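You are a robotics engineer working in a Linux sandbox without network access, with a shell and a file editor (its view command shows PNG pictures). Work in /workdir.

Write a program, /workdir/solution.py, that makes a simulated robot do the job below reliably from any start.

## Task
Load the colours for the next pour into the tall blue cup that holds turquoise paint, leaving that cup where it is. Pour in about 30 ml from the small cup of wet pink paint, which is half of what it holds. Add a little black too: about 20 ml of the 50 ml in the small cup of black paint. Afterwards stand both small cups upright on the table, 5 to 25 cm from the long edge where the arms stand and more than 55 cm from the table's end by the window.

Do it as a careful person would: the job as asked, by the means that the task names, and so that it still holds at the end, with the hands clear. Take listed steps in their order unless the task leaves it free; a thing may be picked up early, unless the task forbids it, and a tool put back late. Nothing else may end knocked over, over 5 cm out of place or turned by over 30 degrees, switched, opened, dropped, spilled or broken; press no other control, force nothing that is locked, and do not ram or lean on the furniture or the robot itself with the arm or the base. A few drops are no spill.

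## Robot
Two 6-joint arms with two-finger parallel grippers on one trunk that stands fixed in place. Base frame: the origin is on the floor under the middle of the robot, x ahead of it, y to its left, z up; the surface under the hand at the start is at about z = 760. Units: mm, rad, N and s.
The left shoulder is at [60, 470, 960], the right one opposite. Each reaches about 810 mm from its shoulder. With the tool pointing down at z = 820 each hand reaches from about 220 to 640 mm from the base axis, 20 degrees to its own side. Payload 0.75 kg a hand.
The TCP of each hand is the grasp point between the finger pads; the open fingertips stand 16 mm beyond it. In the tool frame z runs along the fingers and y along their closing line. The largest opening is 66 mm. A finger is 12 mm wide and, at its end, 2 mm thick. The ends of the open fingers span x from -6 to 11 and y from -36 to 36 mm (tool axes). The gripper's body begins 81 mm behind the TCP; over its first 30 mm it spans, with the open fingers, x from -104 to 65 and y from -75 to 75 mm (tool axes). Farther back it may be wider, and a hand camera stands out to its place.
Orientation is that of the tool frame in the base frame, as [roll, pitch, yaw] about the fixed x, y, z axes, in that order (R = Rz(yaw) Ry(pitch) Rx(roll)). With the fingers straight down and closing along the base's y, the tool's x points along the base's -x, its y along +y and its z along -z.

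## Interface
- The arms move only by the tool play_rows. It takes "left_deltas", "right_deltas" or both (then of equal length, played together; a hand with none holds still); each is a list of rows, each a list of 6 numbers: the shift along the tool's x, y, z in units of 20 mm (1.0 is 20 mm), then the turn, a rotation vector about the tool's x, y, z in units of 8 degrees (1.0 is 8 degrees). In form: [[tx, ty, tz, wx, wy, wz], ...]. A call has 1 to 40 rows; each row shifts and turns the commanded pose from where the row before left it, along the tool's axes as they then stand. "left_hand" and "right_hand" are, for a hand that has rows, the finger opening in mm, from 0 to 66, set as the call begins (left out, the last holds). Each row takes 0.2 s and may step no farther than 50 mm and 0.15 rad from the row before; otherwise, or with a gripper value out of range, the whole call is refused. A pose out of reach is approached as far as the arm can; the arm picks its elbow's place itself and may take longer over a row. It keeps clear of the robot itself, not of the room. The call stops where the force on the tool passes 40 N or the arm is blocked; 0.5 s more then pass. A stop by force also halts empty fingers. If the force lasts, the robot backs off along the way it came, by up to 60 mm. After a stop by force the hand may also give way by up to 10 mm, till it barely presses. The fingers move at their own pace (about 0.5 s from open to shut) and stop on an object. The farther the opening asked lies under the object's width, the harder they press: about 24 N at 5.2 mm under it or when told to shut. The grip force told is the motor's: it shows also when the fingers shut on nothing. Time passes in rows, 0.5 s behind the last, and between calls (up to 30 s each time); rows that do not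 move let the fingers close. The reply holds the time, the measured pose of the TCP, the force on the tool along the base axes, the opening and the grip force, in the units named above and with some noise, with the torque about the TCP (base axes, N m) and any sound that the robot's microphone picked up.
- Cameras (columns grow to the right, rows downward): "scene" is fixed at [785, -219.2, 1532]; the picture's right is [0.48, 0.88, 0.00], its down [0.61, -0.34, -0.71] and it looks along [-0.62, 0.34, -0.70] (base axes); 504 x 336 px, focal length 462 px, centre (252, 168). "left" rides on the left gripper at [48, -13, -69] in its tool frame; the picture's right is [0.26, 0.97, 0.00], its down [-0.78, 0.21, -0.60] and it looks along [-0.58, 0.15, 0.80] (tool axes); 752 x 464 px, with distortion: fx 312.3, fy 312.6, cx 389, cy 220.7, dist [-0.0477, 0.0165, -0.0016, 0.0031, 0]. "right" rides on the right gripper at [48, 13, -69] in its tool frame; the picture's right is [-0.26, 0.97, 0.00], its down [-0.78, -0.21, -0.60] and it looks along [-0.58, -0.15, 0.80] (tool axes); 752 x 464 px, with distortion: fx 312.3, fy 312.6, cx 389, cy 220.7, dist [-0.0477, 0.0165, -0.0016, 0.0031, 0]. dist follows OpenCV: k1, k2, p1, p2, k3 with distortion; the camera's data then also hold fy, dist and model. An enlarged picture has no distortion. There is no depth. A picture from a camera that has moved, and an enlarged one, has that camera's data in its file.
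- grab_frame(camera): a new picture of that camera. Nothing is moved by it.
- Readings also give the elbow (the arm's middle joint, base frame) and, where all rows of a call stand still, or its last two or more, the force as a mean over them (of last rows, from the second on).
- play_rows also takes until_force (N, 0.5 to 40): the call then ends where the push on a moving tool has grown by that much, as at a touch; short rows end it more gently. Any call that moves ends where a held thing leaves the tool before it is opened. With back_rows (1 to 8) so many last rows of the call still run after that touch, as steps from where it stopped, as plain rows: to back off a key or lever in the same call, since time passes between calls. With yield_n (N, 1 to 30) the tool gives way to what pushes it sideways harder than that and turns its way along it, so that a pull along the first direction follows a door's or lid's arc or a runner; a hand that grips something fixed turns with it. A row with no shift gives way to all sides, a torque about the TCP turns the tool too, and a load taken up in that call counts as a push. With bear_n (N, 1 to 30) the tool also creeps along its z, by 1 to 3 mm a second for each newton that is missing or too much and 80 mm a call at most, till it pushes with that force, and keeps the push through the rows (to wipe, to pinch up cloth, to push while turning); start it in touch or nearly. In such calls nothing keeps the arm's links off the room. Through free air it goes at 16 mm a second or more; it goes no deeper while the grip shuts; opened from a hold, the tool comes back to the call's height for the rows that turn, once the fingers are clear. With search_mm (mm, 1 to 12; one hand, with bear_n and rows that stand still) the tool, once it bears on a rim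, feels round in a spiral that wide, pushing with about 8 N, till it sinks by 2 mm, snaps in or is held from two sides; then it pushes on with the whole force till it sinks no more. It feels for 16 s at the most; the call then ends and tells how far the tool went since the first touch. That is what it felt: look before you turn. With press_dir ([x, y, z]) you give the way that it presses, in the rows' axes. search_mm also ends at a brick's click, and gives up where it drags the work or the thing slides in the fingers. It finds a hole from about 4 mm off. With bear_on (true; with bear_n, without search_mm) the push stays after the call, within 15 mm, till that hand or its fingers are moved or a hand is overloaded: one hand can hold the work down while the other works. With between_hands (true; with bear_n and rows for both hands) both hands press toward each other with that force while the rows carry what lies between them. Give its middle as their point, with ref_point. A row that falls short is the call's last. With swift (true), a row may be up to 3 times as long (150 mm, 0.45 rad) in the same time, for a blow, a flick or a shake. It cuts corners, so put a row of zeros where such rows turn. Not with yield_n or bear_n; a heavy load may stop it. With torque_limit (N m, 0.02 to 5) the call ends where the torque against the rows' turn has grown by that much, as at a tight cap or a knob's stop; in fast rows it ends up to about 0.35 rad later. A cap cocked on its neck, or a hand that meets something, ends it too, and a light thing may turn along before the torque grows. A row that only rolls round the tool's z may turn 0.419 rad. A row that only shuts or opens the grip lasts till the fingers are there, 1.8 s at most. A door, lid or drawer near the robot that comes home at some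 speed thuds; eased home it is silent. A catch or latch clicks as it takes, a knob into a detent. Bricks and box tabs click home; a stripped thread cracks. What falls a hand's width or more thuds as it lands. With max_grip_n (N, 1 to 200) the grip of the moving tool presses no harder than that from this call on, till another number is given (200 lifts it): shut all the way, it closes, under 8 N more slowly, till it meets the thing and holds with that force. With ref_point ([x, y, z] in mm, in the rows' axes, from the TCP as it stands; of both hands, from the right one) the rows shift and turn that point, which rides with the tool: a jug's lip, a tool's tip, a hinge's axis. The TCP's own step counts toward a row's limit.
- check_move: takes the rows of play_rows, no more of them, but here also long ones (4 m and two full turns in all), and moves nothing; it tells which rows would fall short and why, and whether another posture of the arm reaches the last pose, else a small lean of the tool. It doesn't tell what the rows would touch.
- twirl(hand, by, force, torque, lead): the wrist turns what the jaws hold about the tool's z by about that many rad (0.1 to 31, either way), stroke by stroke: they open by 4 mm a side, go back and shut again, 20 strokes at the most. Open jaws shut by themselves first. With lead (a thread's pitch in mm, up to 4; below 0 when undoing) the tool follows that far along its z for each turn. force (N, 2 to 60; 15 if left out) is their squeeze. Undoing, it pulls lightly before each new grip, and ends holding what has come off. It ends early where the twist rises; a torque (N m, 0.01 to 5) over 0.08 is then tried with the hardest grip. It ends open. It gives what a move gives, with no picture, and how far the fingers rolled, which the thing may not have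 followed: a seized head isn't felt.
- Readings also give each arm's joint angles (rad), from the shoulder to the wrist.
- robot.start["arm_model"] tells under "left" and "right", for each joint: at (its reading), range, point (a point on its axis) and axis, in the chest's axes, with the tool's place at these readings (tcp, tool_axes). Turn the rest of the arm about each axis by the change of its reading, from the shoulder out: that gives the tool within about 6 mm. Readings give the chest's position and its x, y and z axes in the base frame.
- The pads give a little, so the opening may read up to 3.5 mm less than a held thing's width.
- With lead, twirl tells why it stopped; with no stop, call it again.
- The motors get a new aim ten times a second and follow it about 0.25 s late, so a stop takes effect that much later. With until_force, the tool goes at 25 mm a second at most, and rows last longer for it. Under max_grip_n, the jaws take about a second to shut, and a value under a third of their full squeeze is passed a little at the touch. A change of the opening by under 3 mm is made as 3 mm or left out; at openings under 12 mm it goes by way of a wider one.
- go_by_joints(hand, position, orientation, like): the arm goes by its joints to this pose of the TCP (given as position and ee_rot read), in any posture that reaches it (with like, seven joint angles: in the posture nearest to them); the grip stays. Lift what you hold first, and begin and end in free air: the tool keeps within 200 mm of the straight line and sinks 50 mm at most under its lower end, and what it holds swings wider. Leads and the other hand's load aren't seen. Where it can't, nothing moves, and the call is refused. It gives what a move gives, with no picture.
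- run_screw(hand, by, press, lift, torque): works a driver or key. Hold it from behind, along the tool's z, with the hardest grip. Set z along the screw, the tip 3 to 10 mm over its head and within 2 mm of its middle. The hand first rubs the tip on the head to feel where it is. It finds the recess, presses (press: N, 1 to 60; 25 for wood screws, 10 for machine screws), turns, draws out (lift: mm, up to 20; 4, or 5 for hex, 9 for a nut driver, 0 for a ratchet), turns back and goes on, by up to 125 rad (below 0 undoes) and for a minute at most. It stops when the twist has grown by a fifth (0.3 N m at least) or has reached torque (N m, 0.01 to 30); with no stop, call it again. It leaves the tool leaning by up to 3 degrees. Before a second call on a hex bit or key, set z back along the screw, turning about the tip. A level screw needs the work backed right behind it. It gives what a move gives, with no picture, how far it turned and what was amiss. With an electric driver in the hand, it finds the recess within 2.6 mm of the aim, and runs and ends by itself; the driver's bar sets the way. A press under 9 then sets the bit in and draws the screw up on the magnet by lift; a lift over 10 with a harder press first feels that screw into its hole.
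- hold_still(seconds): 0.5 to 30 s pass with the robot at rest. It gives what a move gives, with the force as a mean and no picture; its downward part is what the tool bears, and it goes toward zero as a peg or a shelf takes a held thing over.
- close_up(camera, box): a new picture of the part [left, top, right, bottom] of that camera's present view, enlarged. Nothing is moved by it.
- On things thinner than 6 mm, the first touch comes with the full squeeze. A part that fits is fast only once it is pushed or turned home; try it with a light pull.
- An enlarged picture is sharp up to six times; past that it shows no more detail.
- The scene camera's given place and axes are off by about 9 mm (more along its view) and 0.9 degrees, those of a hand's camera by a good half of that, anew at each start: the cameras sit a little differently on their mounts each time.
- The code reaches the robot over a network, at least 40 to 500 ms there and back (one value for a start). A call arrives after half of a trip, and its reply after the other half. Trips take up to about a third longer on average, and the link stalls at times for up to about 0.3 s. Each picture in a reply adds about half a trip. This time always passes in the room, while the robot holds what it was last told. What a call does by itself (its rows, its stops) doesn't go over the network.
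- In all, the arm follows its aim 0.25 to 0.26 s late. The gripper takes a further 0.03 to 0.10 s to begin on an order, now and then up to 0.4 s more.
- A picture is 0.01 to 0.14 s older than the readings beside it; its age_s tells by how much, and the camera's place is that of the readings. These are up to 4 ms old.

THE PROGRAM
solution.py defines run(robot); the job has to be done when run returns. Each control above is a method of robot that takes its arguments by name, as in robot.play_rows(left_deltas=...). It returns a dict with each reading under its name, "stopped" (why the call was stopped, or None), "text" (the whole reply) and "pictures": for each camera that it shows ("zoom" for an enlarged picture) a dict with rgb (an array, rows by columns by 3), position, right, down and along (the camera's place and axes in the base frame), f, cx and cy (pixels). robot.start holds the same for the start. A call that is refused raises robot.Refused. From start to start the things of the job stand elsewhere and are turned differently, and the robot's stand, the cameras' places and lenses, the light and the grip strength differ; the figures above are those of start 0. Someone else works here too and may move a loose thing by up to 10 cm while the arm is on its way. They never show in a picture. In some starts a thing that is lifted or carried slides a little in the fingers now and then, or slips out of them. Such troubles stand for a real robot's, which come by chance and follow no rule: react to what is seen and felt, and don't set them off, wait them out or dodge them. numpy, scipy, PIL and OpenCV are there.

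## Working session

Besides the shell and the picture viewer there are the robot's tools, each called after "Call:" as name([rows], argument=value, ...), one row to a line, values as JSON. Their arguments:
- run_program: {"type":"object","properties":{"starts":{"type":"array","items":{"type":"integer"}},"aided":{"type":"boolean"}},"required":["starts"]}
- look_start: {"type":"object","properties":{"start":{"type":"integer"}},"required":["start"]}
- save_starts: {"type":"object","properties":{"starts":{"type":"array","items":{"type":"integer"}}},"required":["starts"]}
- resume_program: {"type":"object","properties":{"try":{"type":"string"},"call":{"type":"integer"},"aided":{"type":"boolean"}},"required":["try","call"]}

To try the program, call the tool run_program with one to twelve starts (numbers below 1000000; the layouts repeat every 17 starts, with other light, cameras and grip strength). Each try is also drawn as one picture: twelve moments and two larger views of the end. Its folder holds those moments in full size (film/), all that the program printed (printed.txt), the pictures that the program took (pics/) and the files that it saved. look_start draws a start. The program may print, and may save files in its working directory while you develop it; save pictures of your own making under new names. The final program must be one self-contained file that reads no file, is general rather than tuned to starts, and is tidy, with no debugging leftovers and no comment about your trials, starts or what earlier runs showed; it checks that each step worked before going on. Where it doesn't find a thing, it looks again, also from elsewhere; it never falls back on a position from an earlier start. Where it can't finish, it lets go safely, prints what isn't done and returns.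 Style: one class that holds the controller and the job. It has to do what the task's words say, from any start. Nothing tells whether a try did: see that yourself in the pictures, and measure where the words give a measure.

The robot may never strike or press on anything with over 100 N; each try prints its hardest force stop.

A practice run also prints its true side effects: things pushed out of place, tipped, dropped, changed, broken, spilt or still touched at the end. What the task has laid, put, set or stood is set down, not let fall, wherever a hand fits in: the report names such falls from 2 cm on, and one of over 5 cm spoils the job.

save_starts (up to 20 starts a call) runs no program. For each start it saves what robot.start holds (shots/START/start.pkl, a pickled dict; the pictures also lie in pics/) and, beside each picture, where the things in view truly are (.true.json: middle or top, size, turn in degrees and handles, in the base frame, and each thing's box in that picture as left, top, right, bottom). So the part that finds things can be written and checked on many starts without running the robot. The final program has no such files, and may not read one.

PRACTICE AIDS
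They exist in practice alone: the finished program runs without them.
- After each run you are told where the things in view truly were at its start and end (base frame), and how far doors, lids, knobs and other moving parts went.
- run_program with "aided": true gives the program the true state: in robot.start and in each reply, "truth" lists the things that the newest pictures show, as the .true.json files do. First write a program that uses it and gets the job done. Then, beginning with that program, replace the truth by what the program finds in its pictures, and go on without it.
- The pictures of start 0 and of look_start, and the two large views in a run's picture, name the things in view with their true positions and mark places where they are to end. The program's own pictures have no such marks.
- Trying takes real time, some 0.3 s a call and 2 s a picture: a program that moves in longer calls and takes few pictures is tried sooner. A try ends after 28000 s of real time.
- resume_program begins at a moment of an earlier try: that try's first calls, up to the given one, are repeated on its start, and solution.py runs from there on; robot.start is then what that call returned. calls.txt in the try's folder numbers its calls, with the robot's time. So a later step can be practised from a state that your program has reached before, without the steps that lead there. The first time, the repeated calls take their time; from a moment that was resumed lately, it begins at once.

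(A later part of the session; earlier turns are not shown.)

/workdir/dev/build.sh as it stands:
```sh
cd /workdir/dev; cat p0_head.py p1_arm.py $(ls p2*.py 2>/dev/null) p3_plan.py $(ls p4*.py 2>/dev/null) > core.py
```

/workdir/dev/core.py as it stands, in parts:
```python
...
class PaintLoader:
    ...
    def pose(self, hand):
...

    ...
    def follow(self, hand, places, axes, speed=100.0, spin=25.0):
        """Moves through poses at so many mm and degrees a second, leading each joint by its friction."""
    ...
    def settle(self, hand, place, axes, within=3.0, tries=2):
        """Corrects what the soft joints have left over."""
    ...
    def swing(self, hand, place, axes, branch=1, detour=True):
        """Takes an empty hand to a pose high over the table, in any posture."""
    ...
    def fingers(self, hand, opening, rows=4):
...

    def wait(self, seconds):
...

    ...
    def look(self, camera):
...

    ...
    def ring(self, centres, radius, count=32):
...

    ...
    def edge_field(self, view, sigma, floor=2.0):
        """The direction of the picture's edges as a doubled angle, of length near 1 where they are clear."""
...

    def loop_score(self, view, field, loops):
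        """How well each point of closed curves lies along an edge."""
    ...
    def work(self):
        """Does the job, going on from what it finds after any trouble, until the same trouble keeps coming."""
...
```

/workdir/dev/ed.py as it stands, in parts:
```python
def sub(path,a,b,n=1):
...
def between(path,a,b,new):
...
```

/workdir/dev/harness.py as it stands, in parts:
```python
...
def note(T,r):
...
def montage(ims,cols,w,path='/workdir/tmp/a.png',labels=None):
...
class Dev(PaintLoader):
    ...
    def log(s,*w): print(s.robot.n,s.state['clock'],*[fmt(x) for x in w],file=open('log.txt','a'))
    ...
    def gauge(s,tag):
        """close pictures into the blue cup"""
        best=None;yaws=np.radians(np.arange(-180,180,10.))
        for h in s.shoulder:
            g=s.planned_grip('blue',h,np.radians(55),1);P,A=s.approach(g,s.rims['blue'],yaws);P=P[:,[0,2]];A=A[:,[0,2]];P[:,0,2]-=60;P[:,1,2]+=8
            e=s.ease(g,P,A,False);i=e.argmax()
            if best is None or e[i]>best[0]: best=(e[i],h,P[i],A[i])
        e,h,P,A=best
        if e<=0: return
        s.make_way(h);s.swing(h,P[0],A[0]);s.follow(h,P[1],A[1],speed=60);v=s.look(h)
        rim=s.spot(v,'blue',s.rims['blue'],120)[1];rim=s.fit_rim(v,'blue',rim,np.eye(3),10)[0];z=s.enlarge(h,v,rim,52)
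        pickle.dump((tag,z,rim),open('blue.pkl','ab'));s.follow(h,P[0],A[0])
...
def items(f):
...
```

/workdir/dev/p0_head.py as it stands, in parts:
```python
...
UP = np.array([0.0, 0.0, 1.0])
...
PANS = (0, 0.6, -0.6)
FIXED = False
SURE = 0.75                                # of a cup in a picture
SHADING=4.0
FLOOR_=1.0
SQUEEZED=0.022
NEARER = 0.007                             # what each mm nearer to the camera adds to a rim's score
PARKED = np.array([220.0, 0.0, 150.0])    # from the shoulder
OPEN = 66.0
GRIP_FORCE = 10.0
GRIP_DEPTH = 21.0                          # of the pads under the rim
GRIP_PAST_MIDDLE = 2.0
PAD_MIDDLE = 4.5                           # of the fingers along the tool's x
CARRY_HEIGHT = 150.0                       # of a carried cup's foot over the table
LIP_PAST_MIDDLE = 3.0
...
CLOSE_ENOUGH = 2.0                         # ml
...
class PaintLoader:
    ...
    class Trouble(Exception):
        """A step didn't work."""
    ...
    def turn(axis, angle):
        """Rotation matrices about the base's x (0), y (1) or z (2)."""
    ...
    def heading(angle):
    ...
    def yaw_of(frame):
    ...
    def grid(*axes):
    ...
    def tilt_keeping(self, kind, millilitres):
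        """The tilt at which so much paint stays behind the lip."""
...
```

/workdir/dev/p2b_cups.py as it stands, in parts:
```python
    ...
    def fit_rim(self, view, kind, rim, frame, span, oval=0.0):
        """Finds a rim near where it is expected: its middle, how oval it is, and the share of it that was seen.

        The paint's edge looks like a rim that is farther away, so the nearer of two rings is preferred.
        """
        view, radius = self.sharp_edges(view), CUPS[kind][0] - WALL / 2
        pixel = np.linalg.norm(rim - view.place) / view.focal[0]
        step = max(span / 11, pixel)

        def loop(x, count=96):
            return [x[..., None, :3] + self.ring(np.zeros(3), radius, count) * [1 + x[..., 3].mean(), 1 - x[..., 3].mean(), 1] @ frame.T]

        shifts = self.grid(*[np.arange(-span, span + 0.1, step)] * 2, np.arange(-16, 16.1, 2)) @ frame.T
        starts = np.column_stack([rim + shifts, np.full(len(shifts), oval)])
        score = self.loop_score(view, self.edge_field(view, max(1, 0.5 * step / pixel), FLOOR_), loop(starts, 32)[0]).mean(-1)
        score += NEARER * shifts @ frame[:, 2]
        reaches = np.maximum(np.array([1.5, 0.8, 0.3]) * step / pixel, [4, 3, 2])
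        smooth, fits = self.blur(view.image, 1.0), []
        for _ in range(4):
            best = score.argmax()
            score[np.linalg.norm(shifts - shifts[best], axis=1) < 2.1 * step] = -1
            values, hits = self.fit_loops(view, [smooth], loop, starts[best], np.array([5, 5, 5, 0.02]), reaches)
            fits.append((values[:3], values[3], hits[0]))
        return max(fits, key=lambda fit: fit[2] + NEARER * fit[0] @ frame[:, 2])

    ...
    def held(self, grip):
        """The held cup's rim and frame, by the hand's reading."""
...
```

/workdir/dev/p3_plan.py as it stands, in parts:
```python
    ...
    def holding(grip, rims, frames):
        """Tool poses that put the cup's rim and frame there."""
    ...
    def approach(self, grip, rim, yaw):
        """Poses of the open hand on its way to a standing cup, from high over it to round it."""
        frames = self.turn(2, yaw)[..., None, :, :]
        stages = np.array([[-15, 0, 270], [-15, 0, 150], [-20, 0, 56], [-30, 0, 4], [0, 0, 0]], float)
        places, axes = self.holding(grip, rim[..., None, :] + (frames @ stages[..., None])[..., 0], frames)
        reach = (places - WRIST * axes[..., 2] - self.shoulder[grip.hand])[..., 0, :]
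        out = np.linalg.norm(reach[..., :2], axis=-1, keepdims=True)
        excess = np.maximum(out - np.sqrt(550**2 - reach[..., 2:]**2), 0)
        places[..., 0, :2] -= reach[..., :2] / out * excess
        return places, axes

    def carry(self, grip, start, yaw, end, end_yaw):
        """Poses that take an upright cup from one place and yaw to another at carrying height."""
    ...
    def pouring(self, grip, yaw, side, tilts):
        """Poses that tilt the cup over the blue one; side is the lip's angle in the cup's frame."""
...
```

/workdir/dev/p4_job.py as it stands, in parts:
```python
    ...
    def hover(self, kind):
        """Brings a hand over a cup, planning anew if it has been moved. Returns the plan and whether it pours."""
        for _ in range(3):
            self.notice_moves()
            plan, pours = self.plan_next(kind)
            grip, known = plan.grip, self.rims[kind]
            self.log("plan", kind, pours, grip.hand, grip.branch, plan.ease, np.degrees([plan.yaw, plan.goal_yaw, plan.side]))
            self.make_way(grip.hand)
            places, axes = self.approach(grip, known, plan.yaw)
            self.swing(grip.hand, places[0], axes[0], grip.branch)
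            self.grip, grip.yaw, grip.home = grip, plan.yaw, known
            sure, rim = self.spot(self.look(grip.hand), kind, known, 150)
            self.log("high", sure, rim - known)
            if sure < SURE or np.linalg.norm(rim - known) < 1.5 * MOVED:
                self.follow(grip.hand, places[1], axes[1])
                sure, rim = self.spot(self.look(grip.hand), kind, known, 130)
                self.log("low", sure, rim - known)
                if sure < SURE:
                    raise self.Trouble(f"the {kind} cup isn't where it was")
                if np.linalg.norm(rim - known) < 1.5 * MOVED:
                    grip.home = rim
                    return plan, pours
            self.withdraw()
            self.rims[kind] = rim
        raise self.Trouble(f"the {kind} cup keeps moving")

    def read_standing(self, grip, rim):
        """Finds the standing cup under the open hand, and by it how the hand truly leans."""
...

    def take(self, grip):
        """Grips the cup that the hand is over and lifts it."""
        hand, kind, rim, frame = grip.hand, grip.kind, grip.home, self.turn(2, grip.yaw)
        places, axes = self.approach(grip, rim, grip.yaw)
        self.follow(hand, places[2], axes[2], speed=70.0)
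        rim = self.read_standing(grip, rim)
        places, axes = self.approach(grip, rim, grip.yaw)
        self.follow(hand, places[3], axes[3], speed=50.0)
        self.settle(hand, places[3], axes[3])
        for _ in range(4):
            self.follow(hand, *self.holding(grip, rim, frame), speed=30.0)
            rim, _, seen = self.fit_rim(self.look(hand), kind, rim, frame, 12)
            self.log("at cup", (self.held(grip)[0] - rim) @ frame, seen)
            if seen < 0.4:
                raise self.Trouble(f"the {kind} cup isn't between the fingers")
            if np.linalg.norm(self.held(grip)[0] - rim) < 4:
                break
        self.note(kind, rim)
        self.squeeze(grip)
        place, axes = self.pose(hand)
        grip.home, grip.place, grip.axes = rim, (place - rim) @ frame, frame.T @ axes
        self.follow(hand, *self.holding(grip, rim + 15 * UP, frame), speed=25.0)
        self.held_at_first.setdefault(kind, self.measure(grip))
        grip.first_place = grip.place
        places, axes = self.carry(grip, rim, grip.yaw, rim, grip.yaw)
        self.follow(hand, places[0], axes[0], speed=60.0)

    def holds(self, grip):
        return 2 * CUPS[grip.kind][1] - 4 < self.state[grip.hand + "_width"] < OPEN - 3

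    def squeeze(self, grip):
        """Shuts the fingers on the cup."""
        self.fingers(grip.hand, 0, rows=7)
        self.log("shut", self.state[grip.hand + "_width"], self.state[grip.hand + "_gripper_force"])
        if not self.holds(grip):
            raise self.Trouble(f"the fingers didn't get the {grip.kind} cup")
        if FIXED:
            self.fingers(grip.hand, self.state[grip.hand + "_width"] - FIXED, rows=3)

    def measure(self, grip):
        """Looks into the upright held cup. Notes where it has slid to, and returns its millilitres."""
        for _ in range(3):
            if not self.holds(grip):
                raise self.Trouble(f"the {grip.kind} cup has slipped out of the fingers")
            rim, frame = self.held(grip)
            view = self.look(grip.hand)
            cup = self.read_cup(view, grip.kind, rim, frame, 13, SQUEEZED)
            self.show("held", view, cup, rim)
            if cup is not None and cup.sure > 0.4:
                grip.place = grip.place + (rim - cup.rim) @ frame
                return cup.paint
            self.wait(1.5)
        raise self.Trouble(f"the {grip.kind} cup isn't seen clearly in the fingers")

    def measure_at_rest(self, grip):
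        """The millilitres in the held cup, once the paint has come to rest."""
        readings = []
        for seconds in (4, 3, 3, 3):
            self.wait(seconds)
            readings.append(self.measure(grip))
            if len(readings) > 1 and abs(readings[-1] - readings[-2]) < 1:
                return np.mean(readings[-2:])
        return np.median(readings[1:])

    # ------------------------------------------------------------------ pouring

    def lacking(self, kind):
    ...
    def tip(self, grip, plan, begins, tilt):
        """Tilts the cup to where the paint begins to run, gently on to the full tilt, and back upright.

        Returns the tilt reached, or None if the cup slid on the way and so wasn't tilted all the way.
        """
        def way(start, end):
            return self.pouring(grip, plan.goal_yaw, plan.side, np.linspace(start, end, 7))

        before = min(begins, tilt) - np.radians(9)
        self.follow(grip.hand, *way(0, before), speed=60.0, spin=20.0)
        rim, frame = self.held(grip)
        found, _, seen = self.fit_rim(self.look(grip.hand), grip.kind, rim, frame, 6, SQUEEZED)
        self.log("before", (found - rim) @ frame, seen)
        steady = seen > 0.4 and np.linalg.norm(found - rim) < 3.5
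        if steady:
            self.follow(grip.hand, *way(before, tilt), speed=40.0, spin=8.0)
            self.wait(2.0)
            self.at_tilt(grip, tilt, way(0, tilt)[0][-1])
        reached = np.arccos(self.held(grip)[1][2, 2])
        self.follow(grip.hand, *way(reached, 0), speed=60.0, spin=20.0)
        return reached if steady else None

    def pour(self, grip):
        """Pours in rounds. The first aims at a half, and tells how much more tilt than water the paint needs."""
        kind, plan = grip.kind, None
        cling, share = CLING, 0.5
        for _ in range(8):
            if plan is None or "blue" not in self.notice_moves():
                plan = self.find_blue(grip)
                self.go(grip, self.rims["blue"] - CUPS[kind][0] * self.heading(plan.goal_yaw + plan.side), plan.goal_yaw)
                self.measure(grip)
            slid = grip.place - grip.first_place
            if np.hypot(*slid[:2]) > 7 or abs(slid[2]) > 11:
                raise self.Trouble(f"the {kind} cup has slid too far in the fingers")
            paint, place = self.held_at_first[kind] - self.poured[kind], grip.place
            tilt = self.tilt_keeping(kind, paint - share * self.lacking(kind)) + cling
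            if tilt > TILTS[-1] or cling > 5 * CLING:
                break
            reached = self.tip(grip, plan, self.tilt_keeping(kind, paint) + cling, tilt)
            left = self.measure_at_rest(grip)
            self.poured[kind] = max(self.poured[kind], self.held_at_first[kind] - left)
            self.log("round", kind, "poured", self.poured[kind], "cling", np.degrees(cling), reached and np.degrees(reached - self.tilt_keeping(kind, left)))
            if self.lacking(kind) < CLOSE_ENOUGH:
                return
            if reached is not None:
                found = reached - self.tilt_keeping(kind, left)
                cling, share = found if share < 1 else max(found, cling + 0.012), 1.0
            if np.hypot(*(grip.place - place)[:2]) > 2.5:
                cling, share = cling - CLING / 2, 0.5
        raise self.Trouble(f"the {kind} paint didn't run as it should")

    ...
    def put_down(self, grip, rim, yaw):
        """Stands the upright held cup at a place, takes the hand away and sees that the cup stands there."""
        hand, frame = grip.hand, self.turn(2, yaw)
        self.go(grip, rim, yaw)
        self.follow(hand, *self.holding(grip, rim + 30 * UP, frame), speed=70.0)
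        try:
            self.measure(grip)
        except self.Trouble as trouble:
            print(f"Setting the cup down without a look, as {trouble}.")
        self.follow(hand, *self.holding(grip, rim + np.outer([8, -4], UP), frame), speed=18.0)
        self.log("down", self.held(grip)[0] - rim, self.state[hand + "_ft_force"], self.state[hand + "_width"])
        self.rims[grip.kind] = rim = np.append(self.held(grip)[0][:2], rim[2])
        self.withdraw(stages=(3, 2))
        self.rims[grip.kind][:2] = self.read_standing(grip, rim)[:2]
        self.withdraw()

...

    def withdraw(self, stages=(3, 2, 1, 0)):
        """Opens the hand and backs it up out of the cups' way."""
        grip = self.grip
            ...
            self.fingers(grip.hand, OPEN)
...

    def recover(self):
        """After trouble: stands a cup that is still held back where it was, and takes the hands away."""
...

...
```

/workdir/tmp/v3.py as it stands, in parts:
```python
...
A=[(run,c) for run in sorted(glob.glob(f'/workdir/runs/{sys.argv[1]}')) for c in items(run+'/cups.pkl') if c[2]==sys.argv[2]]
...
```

View /workdir/tmp/a.png

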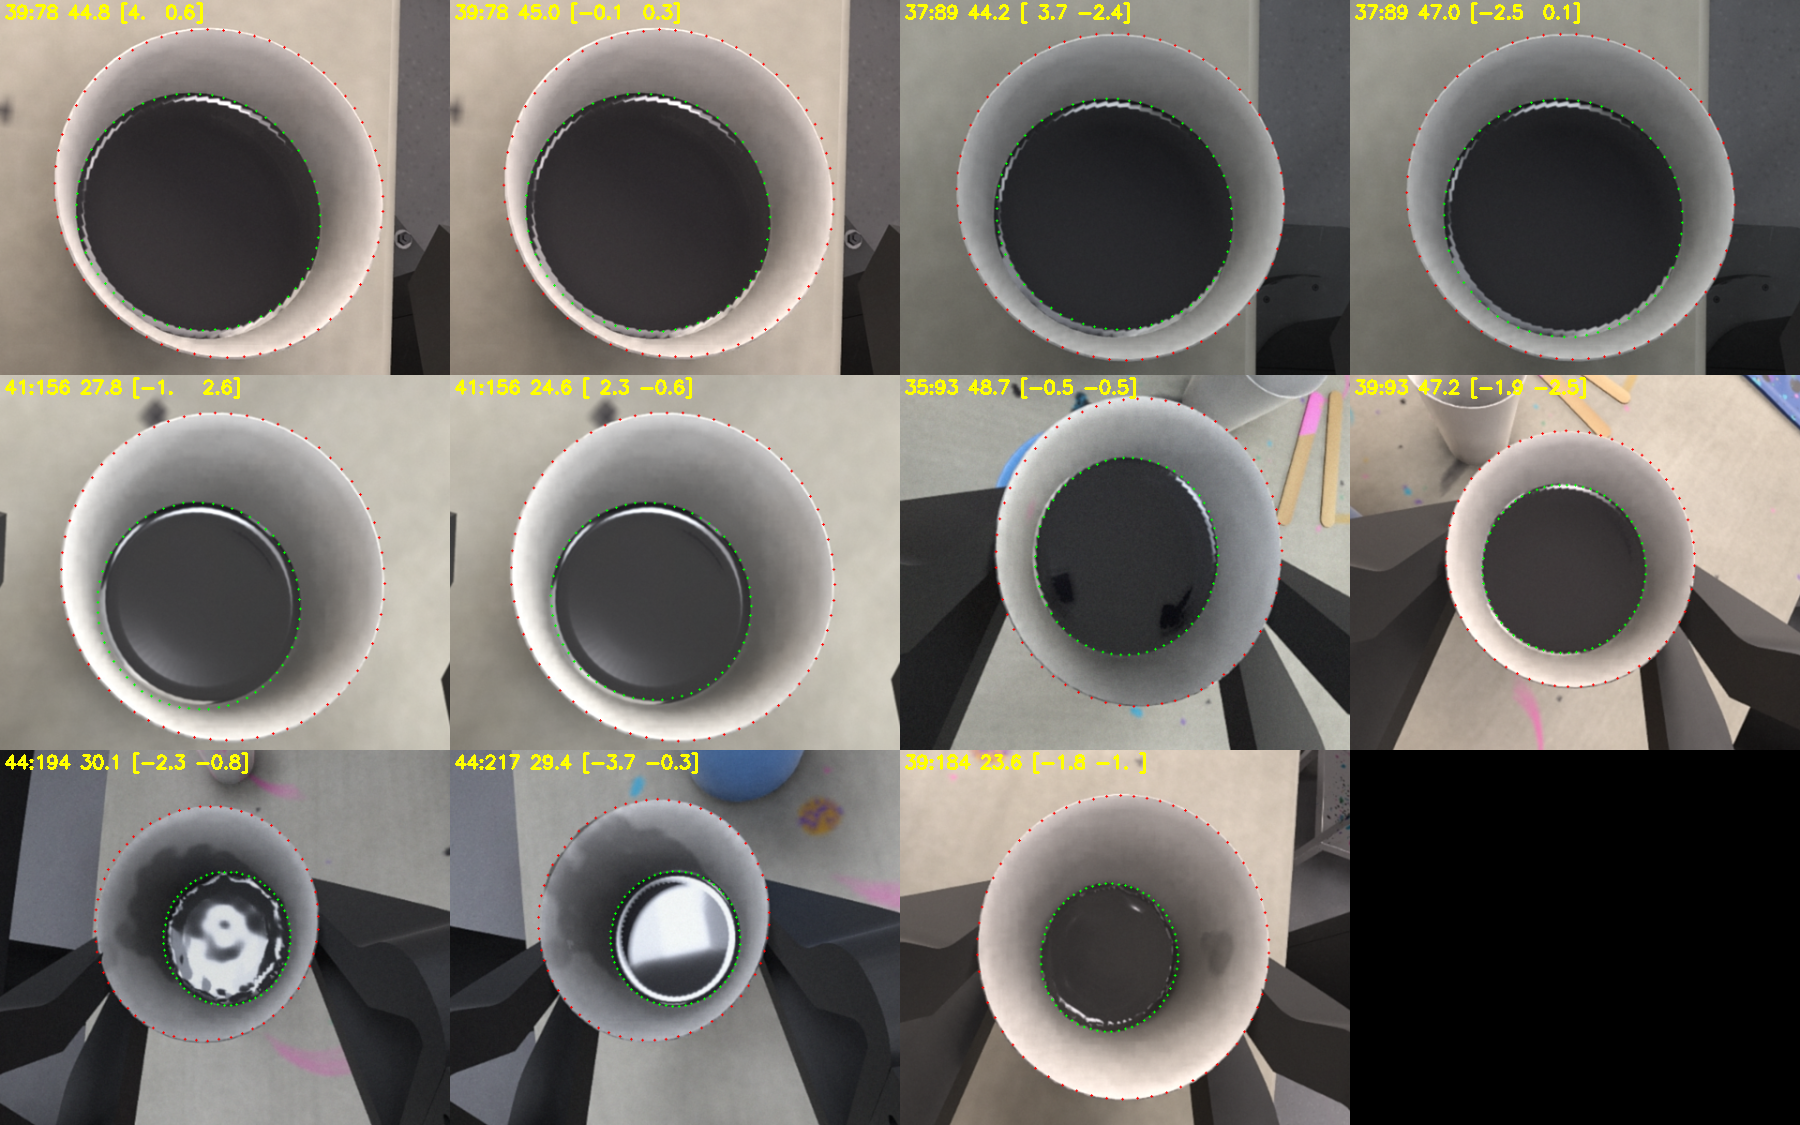

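```bash
cd /workdir/dev; python - <<'E'
from ed import sub,between
sub('p0_head.py','SHADING=4.0\nFLOOR_=1.0\nSQUEEZED=0.022\n','SHADING = 4.0                              # pixels; what changes more slowly is no edge\n')
sub('p0_head.py','GRIP_DEPTH = ','SQUEEZED = 0.022                           # how oval that makes a cup\nGRIP_DEPTH = ')
sub('p0_head.py','CARRY_HEIGHT = ','''# The open hand's way to a cup, from where it grips: forward, sideways, up.
STAGES = np.array([[-15, 0, 270], [-15, 0, 150], [-20, 0, 56], [-38, 0, 44], [-38, 0, 4], [0, 0, 0]], float)
HIGH, LOW, OVER, BACK, BEHIND, AROUND = range(len(STAGES))
CARRY_HEIGHT = ''')
sub('p0_head.py','FIXED = False\n','')
sub('p2b_cups.py',', FLOOR_)',', 1.0)')
between('p2b_cups.py','        def loop(x, count=96):','        score += NEARER','''        def loop(x, count=96):
            return [x[:3] + self.ring(np.zeros(3), radius, count) * [1 + x[3], 1 - x[3], 1] @ frame.T]

        shifts = self.grid(*[np.arange(-span, span + 0.1, step)] * 2, np.arange(-16, 16.1, 2)) @ frame.T
        field = self.edge_field(view, max(1, 0.5 * step / pixel), 1.0)
        score = self.loop_score(view, field, shifts[:, None] + loop(np.append(rim, oval), 32)[0]).mean(-1)
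''')
sub('p2b_cups.py','''loop, starts[best], np.array([5, 5, 5, 0.02]), reaches)''','''loop, np.append(rim + shifts[best], oval),
                                          np.array([5, 5, 5, 0.02]), reaches)''')
sub('p3_plan.py','''        stages = np.array([[-15, 0, 270], [-15, 0, 150], [-20, 0, 56], [-30, 0, 4], [0, 0, 0]], float)
''','')
sub('p3_plan.py','(frames @ stages[..., None])','(frames @ STAGES[..., None])')
sub('p3_plan.py','self.shoulder[grip.hand])[..., 0, :]','self.shoulder[grip.hand])[..., HIGH, :]')
sub('p3_plan.py','places[..., 0, :2] -=','places[..., HIGH, :2] -=')
sub('p4_job.py','self.swing(grip.hand, places[0], axes[0], grip.branch)','self.swing(grip.hand, places[HIGH], axes[HIGH], grip.branch)')
sub('p4_job.py','self.follow(grip.hand, places[1], axes[1])','self.follow(grip.hand, places[LOW], axes[LOW])')
between('p4_job.py','    def take(self, grip):','    def holds(','''    def centre_over(self, grip):
        """Brings the open hand right over the cup, clear of its rim. Returns the rim's middle."""
        rim = grip.home
        for _ in range(4):
            places, axes = self.approach(grip, rim, grip.yaw)
            self.follow(grip.hand, places[OVER], axes[OVER], speed=60.0)
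            rim = self.read_standing(grip, rim)
            off = self.pose(grip.hand)[0] - self.approach(grip, rim, grip.yaw)[0][OVER]
            self.log("over", off @ self.turn(2, grip.yaw))
            if np.linalg.norm(off) < 7:
                return rim
        raise self.Trouble(f"the hand doesn't get over the {grip.kind} cup")

    def surround(self, grip, rim):
        """Lowers the open fingers behind the cup and slides them round it by sight. Returns the rim's middle."""
        hand, frame = grip.hand, self.turn(2, grip.yaw)
        places, axes = self.approach(grip, rim, grip.yaw)
        self.follow(hand, places[BACK:AROUND], axes[BACK:AROUND], speed=45.0)
        self.settle(hand, places[BEHIND], axes[BEHIND])
        for short in (18, 0, 0, 0, 0):
            self.follow(hand, *self.holding(grip, rim - short * frame[:, 0], frame), speed=30.0)
            rim, _, seen = self.fit_rim(self.look(hand), grip.kind, rim, frame, 12)
            self.log("at cup", (self.held(grip)[0] - rim) @ frame, seen)
            if seen < 0.4:
                raise self.Trouble(f"the {grip.kind} cup isn't between the fingers")
            if np.linalg.norm(self.held(grip)[0] - rim) < 4:
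                break
        return rim

    def take(self, grip):
        """Grips the cup that the hand is over and lifts it."""
        hand, kind, frame = grip.hand, grip.kind, self.turn(2, grip.yaw)
        rim = self.surround(grip, self.centre_over(grip))
        self.note(kind, rim)
        self.fingers(hand, 0, rows=7)
        self.log("shut", self.state[grip.hand + "_width"], self.state[grip.hand + "_gripper_force"])
        if not self.holds(grip):
            raise self.Trouble(f"the fingers didn't get the {kind} cup")
        place, axes = self.pose(hand)
        grip.home, grip.place, grip.axes = rim, (place - rim) @ frame, frame.T @ axes
        self.follow(hand, *self.holding(grip, rim + 15 * UP, frame), speed=25.0)
        self.held_at_first.setdefault(kind, self.measure(grip))
        grip.first_place = grip.place
        places, axes = self.carry(grip, rim, grip.yaw, rim, grip.yaw)
        self.follow(hand, places[0], axes[0], speed=60.0)

''')
between('p4_job.py','    def squeeze(','    def measure(','')
between('p4_job.py','    def measure_at_rest(','    # ------------------------------------------------------------------ pouring','''    def measure_at_rest(self, grip, expected):
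        """The millilitres in the held cup after pouring.

        Paint that still moves has a rounded edge and reads too low, so a low reading gets more time.
        """
        readings = []
        for seconds in (5, 4, 6, 10, 12):
            self.wait(seconds)
            readings.append(self.measure(grip))
            if len(readings) > 1 and abs(readings[-1] - readings[-2]) < 1 and readings[-1] > expected - CLOSE_ENOUGH:
                return np.mean(readings[-2:])
        return np.mean(sorted(readings)[-2:])

''')
sub('p4_job.py','np.linalg.norm(found - rim) < 3.5','np.linalg.norm((found - rim) @ frame / [3, 3, 6]) < 1')
sub('p4_job.py','''            tilt = self.tilt_keeping(kind, paint - share * self.lacking(kind)) + cling
''','''            aim = paint - share * self.lacking(kind)
            tilt = self.tilt_keeping(kind, aim) + cling
''')
sub('p4_job.py','left = self.measure_at_rest(grip)','left = self.measure_at_rest(grip, paint if reached is None else aim)')
sub('p4_job.py','self.withdraw(stages=(3, 2))','self.withdraw(up_to=OVER)')
between('p4_job.py','    def withdraw(','    def recover','''    def withdraw(self, up_to=HIGH):
        """Opens the hand and backs it up out of the cups' way."""
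        grip = self.grip
        if self.state[grip.hand + "_width"] < OPEN - 1:
            self.fingers(grip.hand, OPEN)
        rim, frame = self.held(grip)
        rim[2] = min(rim[2], grip.home[2] + 20)
        if up_to == HIGH and rim[2] > grip.home[2] + 19:
            pass
        places, axes = self.approach(grip, rim, self.yaw_of(frame))
        for stage in range(BEHIND, up_to - 1, -1):
            if places[stage, 2] > self.pose(grip.hand)[0][2] - 3:
                self.follow(grip.hand, places[stage], axes[stage], speed=40.0 if stage > LOW else 100.0)
        if up_to == HIGH:
            self.grip = None

''')
sub('p4_job.py','''        if up_to == HIGH and rim[2] > grip.home[2] + 19:
            pass
''','')
sub('harness.py','P=P[:,[0,2]];A=A[:,[0,2]]','P=P[:,[HIGH,OVER]];A=A[:,[HIGH,OVER]]')
E
sh build.sh; cd ..; python tmp/v3.py '015_*' pink; python tmp/pl.py | cut -c1-200
```

```text
t0: s57.6(-3,100) s57.6(-5,100) 59.3(19,94) 59.2(24,93) 47.1(24,89) 47.1(24,89) 29.1(23,93) 29.1(23,93) 29.3(22,99) s30.3(-7,98) s30.3(-4,98) 
35: s57.7(0,100) s57.6(-2,96) 59.5(19,90) 59.0(22,96) 47.5(19,90) 47.6(19,91) 32.5(18,90) 32.3(21,91) 32.7(19,92) s31.9(-5,100) s31.9(-1,100) 
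36: s58.0(-3,91) s58.2(-6,96) 59.0(22,92) 59.4(23,92) 41.4(24,92) 40.6(25,92) 40.8(25,93) 36.1(24,93) 36.2(24,93) 29.6(24,94) 24.4(24,93) 29.9(19,85) s29.0(-4,100) s29.0(0,100) 
37: s57.9(-3,100) s57.8(-2,100) 58.9(25,99) 59.6(20,96) 45.2(24,95) 45.3(24,96) 30.5(24,96) 30.7(24,96) 28.8(26,89) 29.1(22,94) 26.5(24,95) s24.1(-3,100) s24.1(0,100) 
38: s58.0(2,100) s57.9(-2,100) 59.0(22,99) 59.8(10,87) 38.0(12,91) 35.8(12,92) 38.2(12,91) 38.5(10,89) 35.4(12,92) 35.4(12,92) 29.8(11,92) 29.8(10,90) 29.6(18,99) s29.9(-3,99) s29.9(-2,99) 
39: s57.8(2,100) s57.7(0,100) 59.0(21,98) 58.8(26,90) 41.4(26,91) 42.0(27,92) 23.8(26,92) 23.8(26,92) 23.3(22,98) s24.7(-1,100) s24.7(-1,100) 
40: s57.1(-1,100) s57.1(-2,100) 59.3(18,92) 59.2(19,98) s57.4(-2,97) s57.4(-1,97) s58.4(0,91) s58.1(-2,93) 59.2(22,92) 59.4(24,92) 43.8(23,96) 43.8(22,95) 30.5(25,97) 30.6(25,97) 30.7(20,92) s30.5(-4,100) s30.5(-1,99) 
41: s57.7(0,100) s57.7(-3,97) 59.3(18,96) 59.0(21,95) 44.9(21,94) 44.9(21,95) 29.4(22,94) 29.5(22,93) 29.4(22,93) 29.7(20,96) s29.2(-3,99) s29.2(-1,100) 
42: s57.2(2,100) s57.3(-1,100) 58.9(24,96) 59.0(25,92) 39.9(23,94) 39.5(23,93) 36.2(23,95) 36.3(23,93) 29.6(23,96) 29.7(23,92) 29.8(24,98) s29.8(2,91) s29.3(-1,98) 
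43: s58.5(1,97) s58.5(0,99) 59.5(24,99) 59.7(22,95) 43.7(22,95) 43.8(22,94) 44.0(22,94) 32.1(22,93) 32.1(22,94) 32.2(22,95) 28.3(22,93) 28.4(22,93) 28.4(21,92) s28.4(-6,97) s28.0(-1,93) 
44: s57.7(6,100) s57.6(2,100) 58.7(22,100) 58.4(26,92) 41.3(27,93) 41.3(27,92) 32.1(28,94) 32.1(28,95) 32.2(27,94) 22.6(28,92) 21.1(28,96) 22.4(28,96) 21.2(28,96) 28.5(23,97) s28.3(0,100) s28.3(0,100) 
45: s57.5(0,100) s57.5(-1,99) 59.1(21,96) 58.9(24,96) 47.9(22,96) 47.2(27,95) 30.0(21,97) 29.4(27,96) 29.4(28,96) s28.8(-4,100) s28.8(-1,100) 
17 | pink 1.18 e1.01 l sl 52 br 1 [70. 45.  0.] 0.2s | black 1.00 e0.83 l sl 52 br 1 [-90. -90. -15.] 0.3s 
18 | pink 0.98 e0.97 l sl 46 br 1 [-100. -100.  -30.] 0.2s | black 0.81 e0.62 l sl 52 br 1 [-40.  10.  30.] 0.2s 
19 | pink 1.15 e0.92 r sl 52 br 1 [45. 45.  0.] 0.3s | black 1.21 e1.01 r sl 52 br 1 [-55. -55.   0.] 0.3s 
20 | pink 1.11 e1.01 l sl 52 br 1 [-80. -80. -15.] 0.2s | black 1.05 e0.92 l sl 52 br 1 [-95. -90. -15.] 0.3s 
21 | pink 1.21 e1.01 l sl 52 br 1 [-85. -85.   0.] 0.3s | black 1.08 e0.81 l sl 52 br 1 [-90. -85.   0.] 0.4s 
22 | pink 1.10 e0.95 l sl 52 br 1 [20. 20. 30.] 0.1s | black 0.75 e0.66 l sl 46 br 1 [-95. -75. -30.] 0.2s 
23 | pink NONE 0.1s RELAY n=5 best 0.96 2.14 e1.01 l sl 52 br 1 [-90. -90.   0.] [66. 75.] 2.0s| black 0.99 e1.01 r sl 46 br 1 [ -5.   0. -45.] 0.1s 
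24 | pink 1.14 e1.01 l sl 52 br 1 [20. 20. 30.] 0.1s | black 1.06 e1.01 l sl 52 br 1 [-100. -100.  -30.] 0.2s 
25 | pink 1.05 e1.01 l sl 46 br 1 [40. 15. 30.] 0.1s | black 0.95 e0.79 l sl 52 br 1 [-25.  15.  30.] 0.2s 
26 | pink 0.65 e0.47 l sl 52 br 1 [-55. -85. -30.] 0.1s | black 0.99 e0.91 l sl 52 br 1 [-95. -95. -30.] 0.2s 
27 | pink 1.14 e0.97 l sl 52 br 1 [ 5. 25. 15.] 0.1s | black 0.78 e0.77 r sl 46 br 1 [-40.  10. -45.] 0.2s 
28 | pink 1.16 e0.96 l sl 52 br 1 [-65. -85.   0.] 0.4s | black 0.87 e0.58 l sl 52 br 1 [-140.  -85.    0.] 0.4s 
29 | pink 1.08 e1.01 l sl 46 br 1 [-85. -85. -30.] 0.2s | black 1.03 e0.95 r sl 52 br 1 [110. 110.  30.] 0.3s 
30 | pink 1.07 e1.00 l sl 46 br 1 [ 5. 10. 30.] 0.1s | black 0.83 e0.63 l sl 52 br 1 [-40.  10.  30.] 0.2s 
31 | pink 0.95 e0.85 r sl 52 br 1 [ 90. 100.  30.] 0.2s | black 1.08 e0.91 r sl 52 br 1 [-15. -15. -30.] 0.1s 
32 | pink 0.77 e0.51 l sl 58 br 1 [55. 40.  0.] 0.2s | black 0.28 e0.15 r sl 46 br 1 [  5.  15. -45.] 0.1s RELAY n=12 best 1.19 2.03 e1.03 r sl 52 br 1 [105. 105.   0.] [-150.  150.] 3.6s
33 | pink 1.19 e1.01 l sl 52 br 1 [35. 35. 15.] 0.2s | black 1.01 e0.86 l sl 52 br 1 [-95. -95. -15.] 0.3s 
```

```bash
cd /workdir; cat >> dev/harness.py <<'E'
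class Spill(Dev):
    """calibration: one colour is poured beside the blue cup, so that the report tells the amount"""
    def tip(s,g,plan,begins,tilt):
        if g.kind!=('pink','black')[int(abs(s.robot.start['left_position'][0]*10))%2]: return super().tip(g,plan,begins,tilt)
        b=s.rims['blue'].copy();s.rims['blue']=b-105*s.heading(plan.goal_yaw+plan.side)
        if not hasattr(s,'said'): s.said=print('SPILLING',g.kind)
        try: return super().tip(g,plan,begins,tilt)
        finally: s.rims['blue']=b
    def report(s):
        super().report();print({k:round(float(v),1) for k,v in s.poured.items()},{k:round(float(v),1) for k,v in s.held_at_first.items()})
E
cat > solution.py <<'E'
import sys;sys.path.insert(0,'/workdir/dev')
import harness,core
def run(robot):
    harness.Spill(robot).work()
E
```

```text
(no output)
```

Call:
run_program(starts=[0,46,47,48,49,50], aided=true)

```text
start 0: the program ran to its end; ended at 304 s after 148 calls; force stops 0; side effects: spilled 24 ml or g; something was spilt; picture: runs/016_start0/film.png
truly, at the start (base frame, mm): used cup with dried pink paint middle [337.0, 358.0, 790.0], turned -115.0 degrees; blue rinsing cup middle [447.0, 109.0, 815.0], turned 21.0 degrees; table front edge top [405.0, 500.0, 760.0], turned -90.0 degrees; small paint cup middle [337.0, -91.0, 788.0], turned -13.0 degrees; black paint bottle nozzle cap middle [627.0, 200.0, 978.0], turned -105.0 degrees; black paint bottle middle [627.0, 200.0, 864.0], turned -105.0 degrees
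truly, at the end (base frame, mm): used cup with dried pink paint middle [382.0, 355.0, 790.0], turned -140.0 degrees; blue rinsing cup middle [447.0, 109.0, 815.0], turned 21.0 degrees; table front edge top [405.0, 500.0, 760.0], turned -90.0 degrees; small paint cup middle [361.0, 491.0, 788.0], turned -15.0 degrees; microfibre cloth middle [401.0, -431.0, 762.0], its own corners [[245.0, -262.0, 740.0], [246.0, -585.0, 737.0], [556.0, -593.0, 763.0], [558.0, -270.0, 765.0]], 100% lying open
SPILLING black
Poured 29 ml of pink paint.
Poured 22 ml of black paint.
{'pink': 29.0, 'black': 21.6} {'pink': 59.5, 'black': 45.4}

start 46: the program ran to its end; ended at 332 s after 157 calls; force stops 0; side effects: spilled 26 ml or g; something was spilt; picture: runs/016_start46/film.png
truly, at the start (base frame, mm): used cup with dried pink paint middle [399.0, 149.0, 790.0], turned 48.0 degrees; blue rinsing cup middle [422.0, 10.0, 815.0], turned 134.0 degrees; small paint cup middle [359.0, -113.0, 788.0], turned -151.0 degrees; black paint bottle nozzle cap middle [655.0, 100.0, 978.0], turned -105.0 degrees; black paint bottle middle [655.0, 100.0, 864.0], turned -105.0 degrees
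truly, at the end (base frame, mm): used cup with dried pink paint middle [423.0, 155.0, 790.0], turned 48.0 degrees; blue rinsing cup middle [422.0, 10.0, 815.0], turned 134.0 degrees; small paint cup middle [521.0, -95.0, 788.0], turned 174.0 degrees; microfibre cloth middle [451.0, -531.0, 762.0], its own corners [[295.0, -362.0, 740.0], [295.0, -685.0, 737.0], [606.0, -693.0, 763.0], [608.0, -370.0, 765.0]], 100% lying open
SPILLING pink
Poured 29 ml of pink paint.
Poured 19 ml of black paint.
{'pink': 29.4, 'black': 18.5} {'pink': 59.2, 'black': 48.1}

start 47: the program ran to its end; ended at 347 s after 160 calls; force stops 0; side effects: spilled 29 ml or g; something was spilt; picture: runs/016_start47/film.png
truly, at the start (base frame, mm): used cup with dried pink paint middle [439.0, 157.0, 790.0], turned -42.0 degrees; blue rinsing cup middle [481.0, 31.0, 815.0], turned -19.0 degrees; table front edge top [355.0, 450.0, 760.0], turned -90.0 degrees; small paint cup middle [403.0, -89.0, 788.0], turned 140.0 degrees; black paint bottle nozzle cap middle [693.0, 150.0, 978.0], turned -105.0 degrees; white mixing cup middle [600.0, -10.0, 808.0], turned -90.0 degrees; wooden stir stick middle [580.0, -120.0, 761.0], turned -8.0 degrees
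truly, at the end (base frame, mm): used cup with dried pink paint middle [411.0, 165.0, 790.0], turned -35.0 degrees; blue rinsing cup middle [481.0, 31.0, 815.0], turned -19.0 degrees; small paint cup middle [408.0, -85.0, 788.0], turned 161.0 degrees; microfibre cloth middle [351.0, -481.0, 762.0], its own corners [[195.0, -312.0, 740.0], [195.0, -635.0, 737.0], [506.0, -643.0, 763.0], [508.0, -320.0, 765.0]], 100% lying open; sponge middle [564.0, -369.0, 776.0]; kitchen scale tare button middle [564.0, -595.0, 779.0], slid to -0.0 (shut 0.0, open 2.0)
truly, parts that move: kitchen scale tare button slides from 0 (shut) to 2 (open) mm: -0 at the start, -0 to -0 on the way, -0 at the end
SPILLING pink
Poured 30 ml of pink paint.
Poured 19 ml of black paint.
{'pink': 29.8, 'black': 18.6} {'pink': 59.1, 'black': 47.9}

start 48: the program ran to its end; ended at 474 s after 177 calls; force stops 0; side effects: spilled 19 ml or g; something was spilt; picture: runs/016_start48/film.png
truly, at the start (base frame, mm): used cup with dried pink paint middle [361.0, 80.0, 790.0], turned -134.0 degrees; blue rinsing cup middle [517.0, -45.0, 815.0], turned 155.0 degrees; table front edge top [455.0, 350.0, 760.0], turned -90.0 degrees; small paint cup middle [461.0, -201.0, 788.0], turned 112.0 degrees
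truly, at the end (base frame, mm): used cup with dried pink paint middle [394.0, 79.0, 790.0], turned -137.0 degrees; blue rinsing cup middle [517.0, -45.0, 815.0], turned 155.0 degrees; small paint cup middle [416.0, -149.0, 788.0], turned 127.0 degrees; microfibre cloth middle [451.0, -581.0, 762.0], its own corners [[295.0, -412.0, 740.0], [295.0, -735.0, 737.0], [606.0, -743.0, 763.0], [608.0, -420.0, 765.0]], 100% lying open
SPILLING black
Poured 30 ml of pink paint.
Poured 20 ml of black paint.
{'pink': 29.7, 'black': 20.4} {'pink': 58.7, 'black': 48.1}

start 49: the program ran to its end; ended at 461 s after 215 calls; force stops 0; side effects: spilled 21 ml or g; something was spilt; picture: runs/016_start49/film.png
truly, at the start (base frame, mm): used cup with dried pink paint middle [326.0, 87.0, 790.0], turned -77.0 degrees; blue rinsing cup middle [438.0, 94.0, 815.0], turned -177.0 degrees; table front edge top [355.0, 350.0, 760.0], turned -90.0 degrees; small paint cup middle [410.0, -159.0, 788.0], turned -49.0 degrees; black paint bottle nozzle cap middle [650.0, 111.0, 978.0], turned -105.0 degrees; black paint bottle middle [650.0, 111.0, 864.0], turned -105.0 degrees; white mixing cup middle [600.0, -110.0, 808.0], turned -90.0 degrees
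truly, at the end (base frame, mm): used cup with dried pink paint middle [368.0, 265.0, 790.0], turned -82.0 degrees; blue rinsing cup middle [438.0, 94.0, 815.0], turned -177.0 degrees; table front edge top [355.0, 350.0, 760.0], turned -90.0 degrees; small paint cup middle [405.0, -49.0, 788.0], turned -45.0 degrees; microfibre cloth middle [351.0, -581.0, 762.0], its own corners [[195.0, -412.0, 740.0], [195.0, -735.0, 737.0], [506.0, -743.0, 763.0], [508.0, -420.0, 765.0]], 100% lying open; sponge middle [564.0, -469.0, 776.0]
SPILLING black
Poured 31 ml of pink paint.
Poured 21 ml of black paint.
{'pink': 31.3, 'black': 21.2} {'pink': 59.5, 'black': 48.3}

start 50: the program ran to its end; ended at 438 s after 188 calls; force stops 0; side effects: spilled 20 ml or g; something was spilt; picture: runs/016_start50/film.png
truly, at the start (base frame, mm): used cup with dried pink paint middle [416.0, 448.0, 790.0], turned -46.0 degrees; blue rinsing cup middle [472.0, 117.0, 815.0], turned -103.0 degrees; table front edge top [405.0, 500.0, 760.0], turned -90.0 degrees; small paint cup middle [340.0, -74.0, 788.0], turned 70.0 degrees; black paint bottle nozzle cap middle [700.0, 276.0, 978.0], turned -105.0 degrees
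truly, at the end (base frame, mm): used cup with dried pink paint middle [421.0, 455.0, 790.0], turned -39.0 degrees; blue rinsing cup middle [472.0, 117.0, 815.0], turned -102.0 degrees; table front edge top [405.0, 500.0, 760.0], turned -90.0 degrees; small paint cup middle [361.0, 198.0, 788.0], turned 65.0 degrees; microfibre cloth middle [401.0, -431.0, 762.0], its own corners [[245.0, -262.0, 740.0], [246.0, -585.0, 737.0], [556.0, -593.0, 763.0], [558.0, -270.0, 765.0]], 100% lying open
SPILLING black
Poured 31 ml of pink paint.
Poured 19 ml of black paint.
{'pink': 31.3, 'black': 19.5} {'pink': 59.1, 'black': 47.6}
```

```bash
cd /workdir; cat > dev/s.py <<'E'
import sys,glob
for run in sorted(glob.glob(f'/workdir/runs/{sys.argv[1]}*')):
    o=run.split('/')[-1]+': '
    for l in open(run+'/log.txt'):
        w=l.split();r=l.split(None,3)[-1].strip()
        if w[2]=='held': o+=(w[4] if w[3]=='ml' else 'UNSEEN')+' '
        if w[2]=='standing': o+='s'+w[4]+' '
        if w[2]=='tilt': o+='<%s/%s> '%(w[5],w[7])
        if w[2]=='plan': o+='\n    '+w[3]+' '+w[5][0]+('' if w[4]=='True' else ' MOVE')+' '
        if len(sys.argv)>2 and w[2]=='over': o+='o'+r.replace(' ','/').replace('//','/')+' '
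        if len(sys.argv)>2 and w[2]=='at': o+='a'+r[4:].split(']')[0].replace(' ','/').replace('//','/')+'] '
    print(o)
E
python dev/s.py 016 1; python - <<'E'
import sys;sys.path.insert(0,'dev')
from harness import *
ims=[];lab=[]
for s,k in ((0,'black'),(46,'pink')):
    C=[c[0] for c in items(f'runs/016_start{s}/cups.pkl') if c[2]==k and not c[6]]
    for n in (C[0],C[1],C[-2],C[-1]):
        im=cv2.imread(f'runs/016_start{s}/fit{n:03d}.jpg');ims.append(im[60:400,200:600]);lab.append(f'{s}:{n}')
montage(ims,4,450,labels=lab)
E
```

```text
016_start0: 
    pink l s57.7 s57.7 o[-3.6/-0.9/-0.4] a[-21.7//0.8/-0.6] a[/0.9/0.8/-2.1] 59.5 59.5 <51.8/51> 44.3 44.2 <59.3/58> 30.6 30.5 30.8 s31.5 s31.5 
    black l s45.5 s45.5 o[/5.2/-9.6/-6./] s47.4 s47.4 o[-1.51/-1.12/-1.29] a[-21.//-1.1//1.7] a[/1.3/-0.1/-4.1] a[-0.1/-0.5/-2.9] 45.4 46.1 <50.6/56> 27.5 27.7 28.1 29.5 28.5 <53.1/58> 23.6 24.0 23.9 s22.8 s22.7 
016_start46: 
    pink l s57.8 s57.7 o[/3.8/8.4/-3./] s57.7 s57.6 o[/0.5/2.4/-2.6] a[-17.4//2.//3.4] a[/0.77/-0.26/-1.98] 59.2 59.4 <52.0/54> 38.8 38.9 39.5 39.7 39.6 <57.2/59> 26.6 29.8 29.9 29.3 s26.2 s26.2 
    black r s46.4 s46.4 o[-1.3/-8.9/1.9] s46.6 s46.7 o[-1.6/-0.6/-5.5] a[-19.8/-2.4//1.7] a[/1.11/-1.58/-0.44] 48.1 47.9 <49.0/50> 36.6 34.1 34.6 32.5 32.5 <54.0/54> 29.6 29.6 29.5 s28.6 s28.6 
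016_start47: 
    pink l s57.7 s57.7 o[-2.9/-7.//3.1] s57.9 s57.9 o[/0.1/-1.7/-2.2] a[-18.8/-2.6//1./] a[/0.81/-0.07/-1.98] 59.1 59.1 <52.1/54> 33.6 35.7 36.5 35.9 36.0 <55.8/58> 34.2 34.1 <58.3/60> 29.3 29.4 29.7 s29.2 s29.2 
    black r s45.9 s45.4 o[/5.9/3.3/-8.6] s45.0 s45.1 o[0.9/2.3/1./] a[-21.9/-1.//1.2] a[/1.1/-0.1/-2.5] 47.9 47.9 <49.0/46> 38.8 38.6 <56.1/53> 29.2 29.3 29.6 s28.2 s28.1 
016_start48: 
    pink r s57.2 s57.2 o[-4.3/-4.6/3.6] s57.3 s57.3 o[-0.6/-0.23/-0.24] a[-20.8/-2.2/-0.5] a[-0.18/1.68/-0.76] 58.7 59.4 <52.2/51> 41.5 40.1 40.6 48.4 47.0 <62.0/60> 24.0 23.0 29.0 29.2 28.9 s28.0 s27.9 
    black r s46.7 s46.6 o[/6.4/-4.8/-10.1] s46.0 s46.0 o[/0.96/-1.4/-1.93] a[-19.2/-2.8//1.8] a[-0.21/0.38/-1.81] 48.1 47.5 <48.9/48> 35.1 35.1 34.4 34.3 34.4 <53.5/49> 32.9 33.0 <56.5/52> 30.0 30.6 <58.4/54> 27.6 27.7 27.2 s25.4 s25.4 
016_start49: 
    pink l s57.7 s57.6 o[11.//0.9/-7.4] s57.2 s57.2 o[/1.59/0.53/-1.46] a[-18.6//1.3//3./] a[-0.47/-0.63/0.44] 59.5 58.9 <51.8/51> 39.6 41.2 40.9 40.8 44.5 46.4 <58.2/57> 35.8 35.5 <61.3/60> 23.1 24.1 23.8 28.3 28.0 29.8 s29.6 s29.6 
    black r MOVE s46.3 s46.3 o[/1.6/-3.3/8.6] s46.5 s46.6 o[-1.21/-1.21/0.38] a[-20.6/-3.9//2.4] a[/0.91/-1.55/-1.76] 48.3 48.3 s46.5 s46.5 
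    black l s44.5 s44.0 o[-0.3/8.7/6.3] s45.3 s45.0 o[-1.8/2.1/-3.4] a[-19.4//5.//0.1] a[/0.47/-0.84/-1.6/] 46.2 47.0 <48.7/50> 40.2 34.4 34.5 33.6 34.3 <54.6/56> 26.2 27.4 26.9 26.1 s24.9 s24.8 
016_start50: 
    pink l s57.3 s57.2 o[/3.8/-6.2/3.2] s57.3 s57.3 o[-0.12/-1.22/-0.75] a[-18.5/-4.8//3.5] a[/1.1/-2.2/-2.4] 59.1 58.8 <51.9/54> 40.9 41.1 41.1 41.0 41.1 41.1 <57.6/59> 31.2 31.2 31.1 <59.2/61> 27.8 27.8 27.9 s28.0 s27.5 
    black l s45.6 s45.6 o[/10.5/-3.2/-10.6] s46.6 s46.7 o[/1.75/-0.35/-1.68] a[-19.2/-0.6/-0.2] a[-0.5/-0.4/-2.5] 47.6 48.3 <49.1/50> 34.4 34.4 34.4 34.4 34.3 <53.4/55> 28.2 28.1 27.8 s27.7 s27.8 
```

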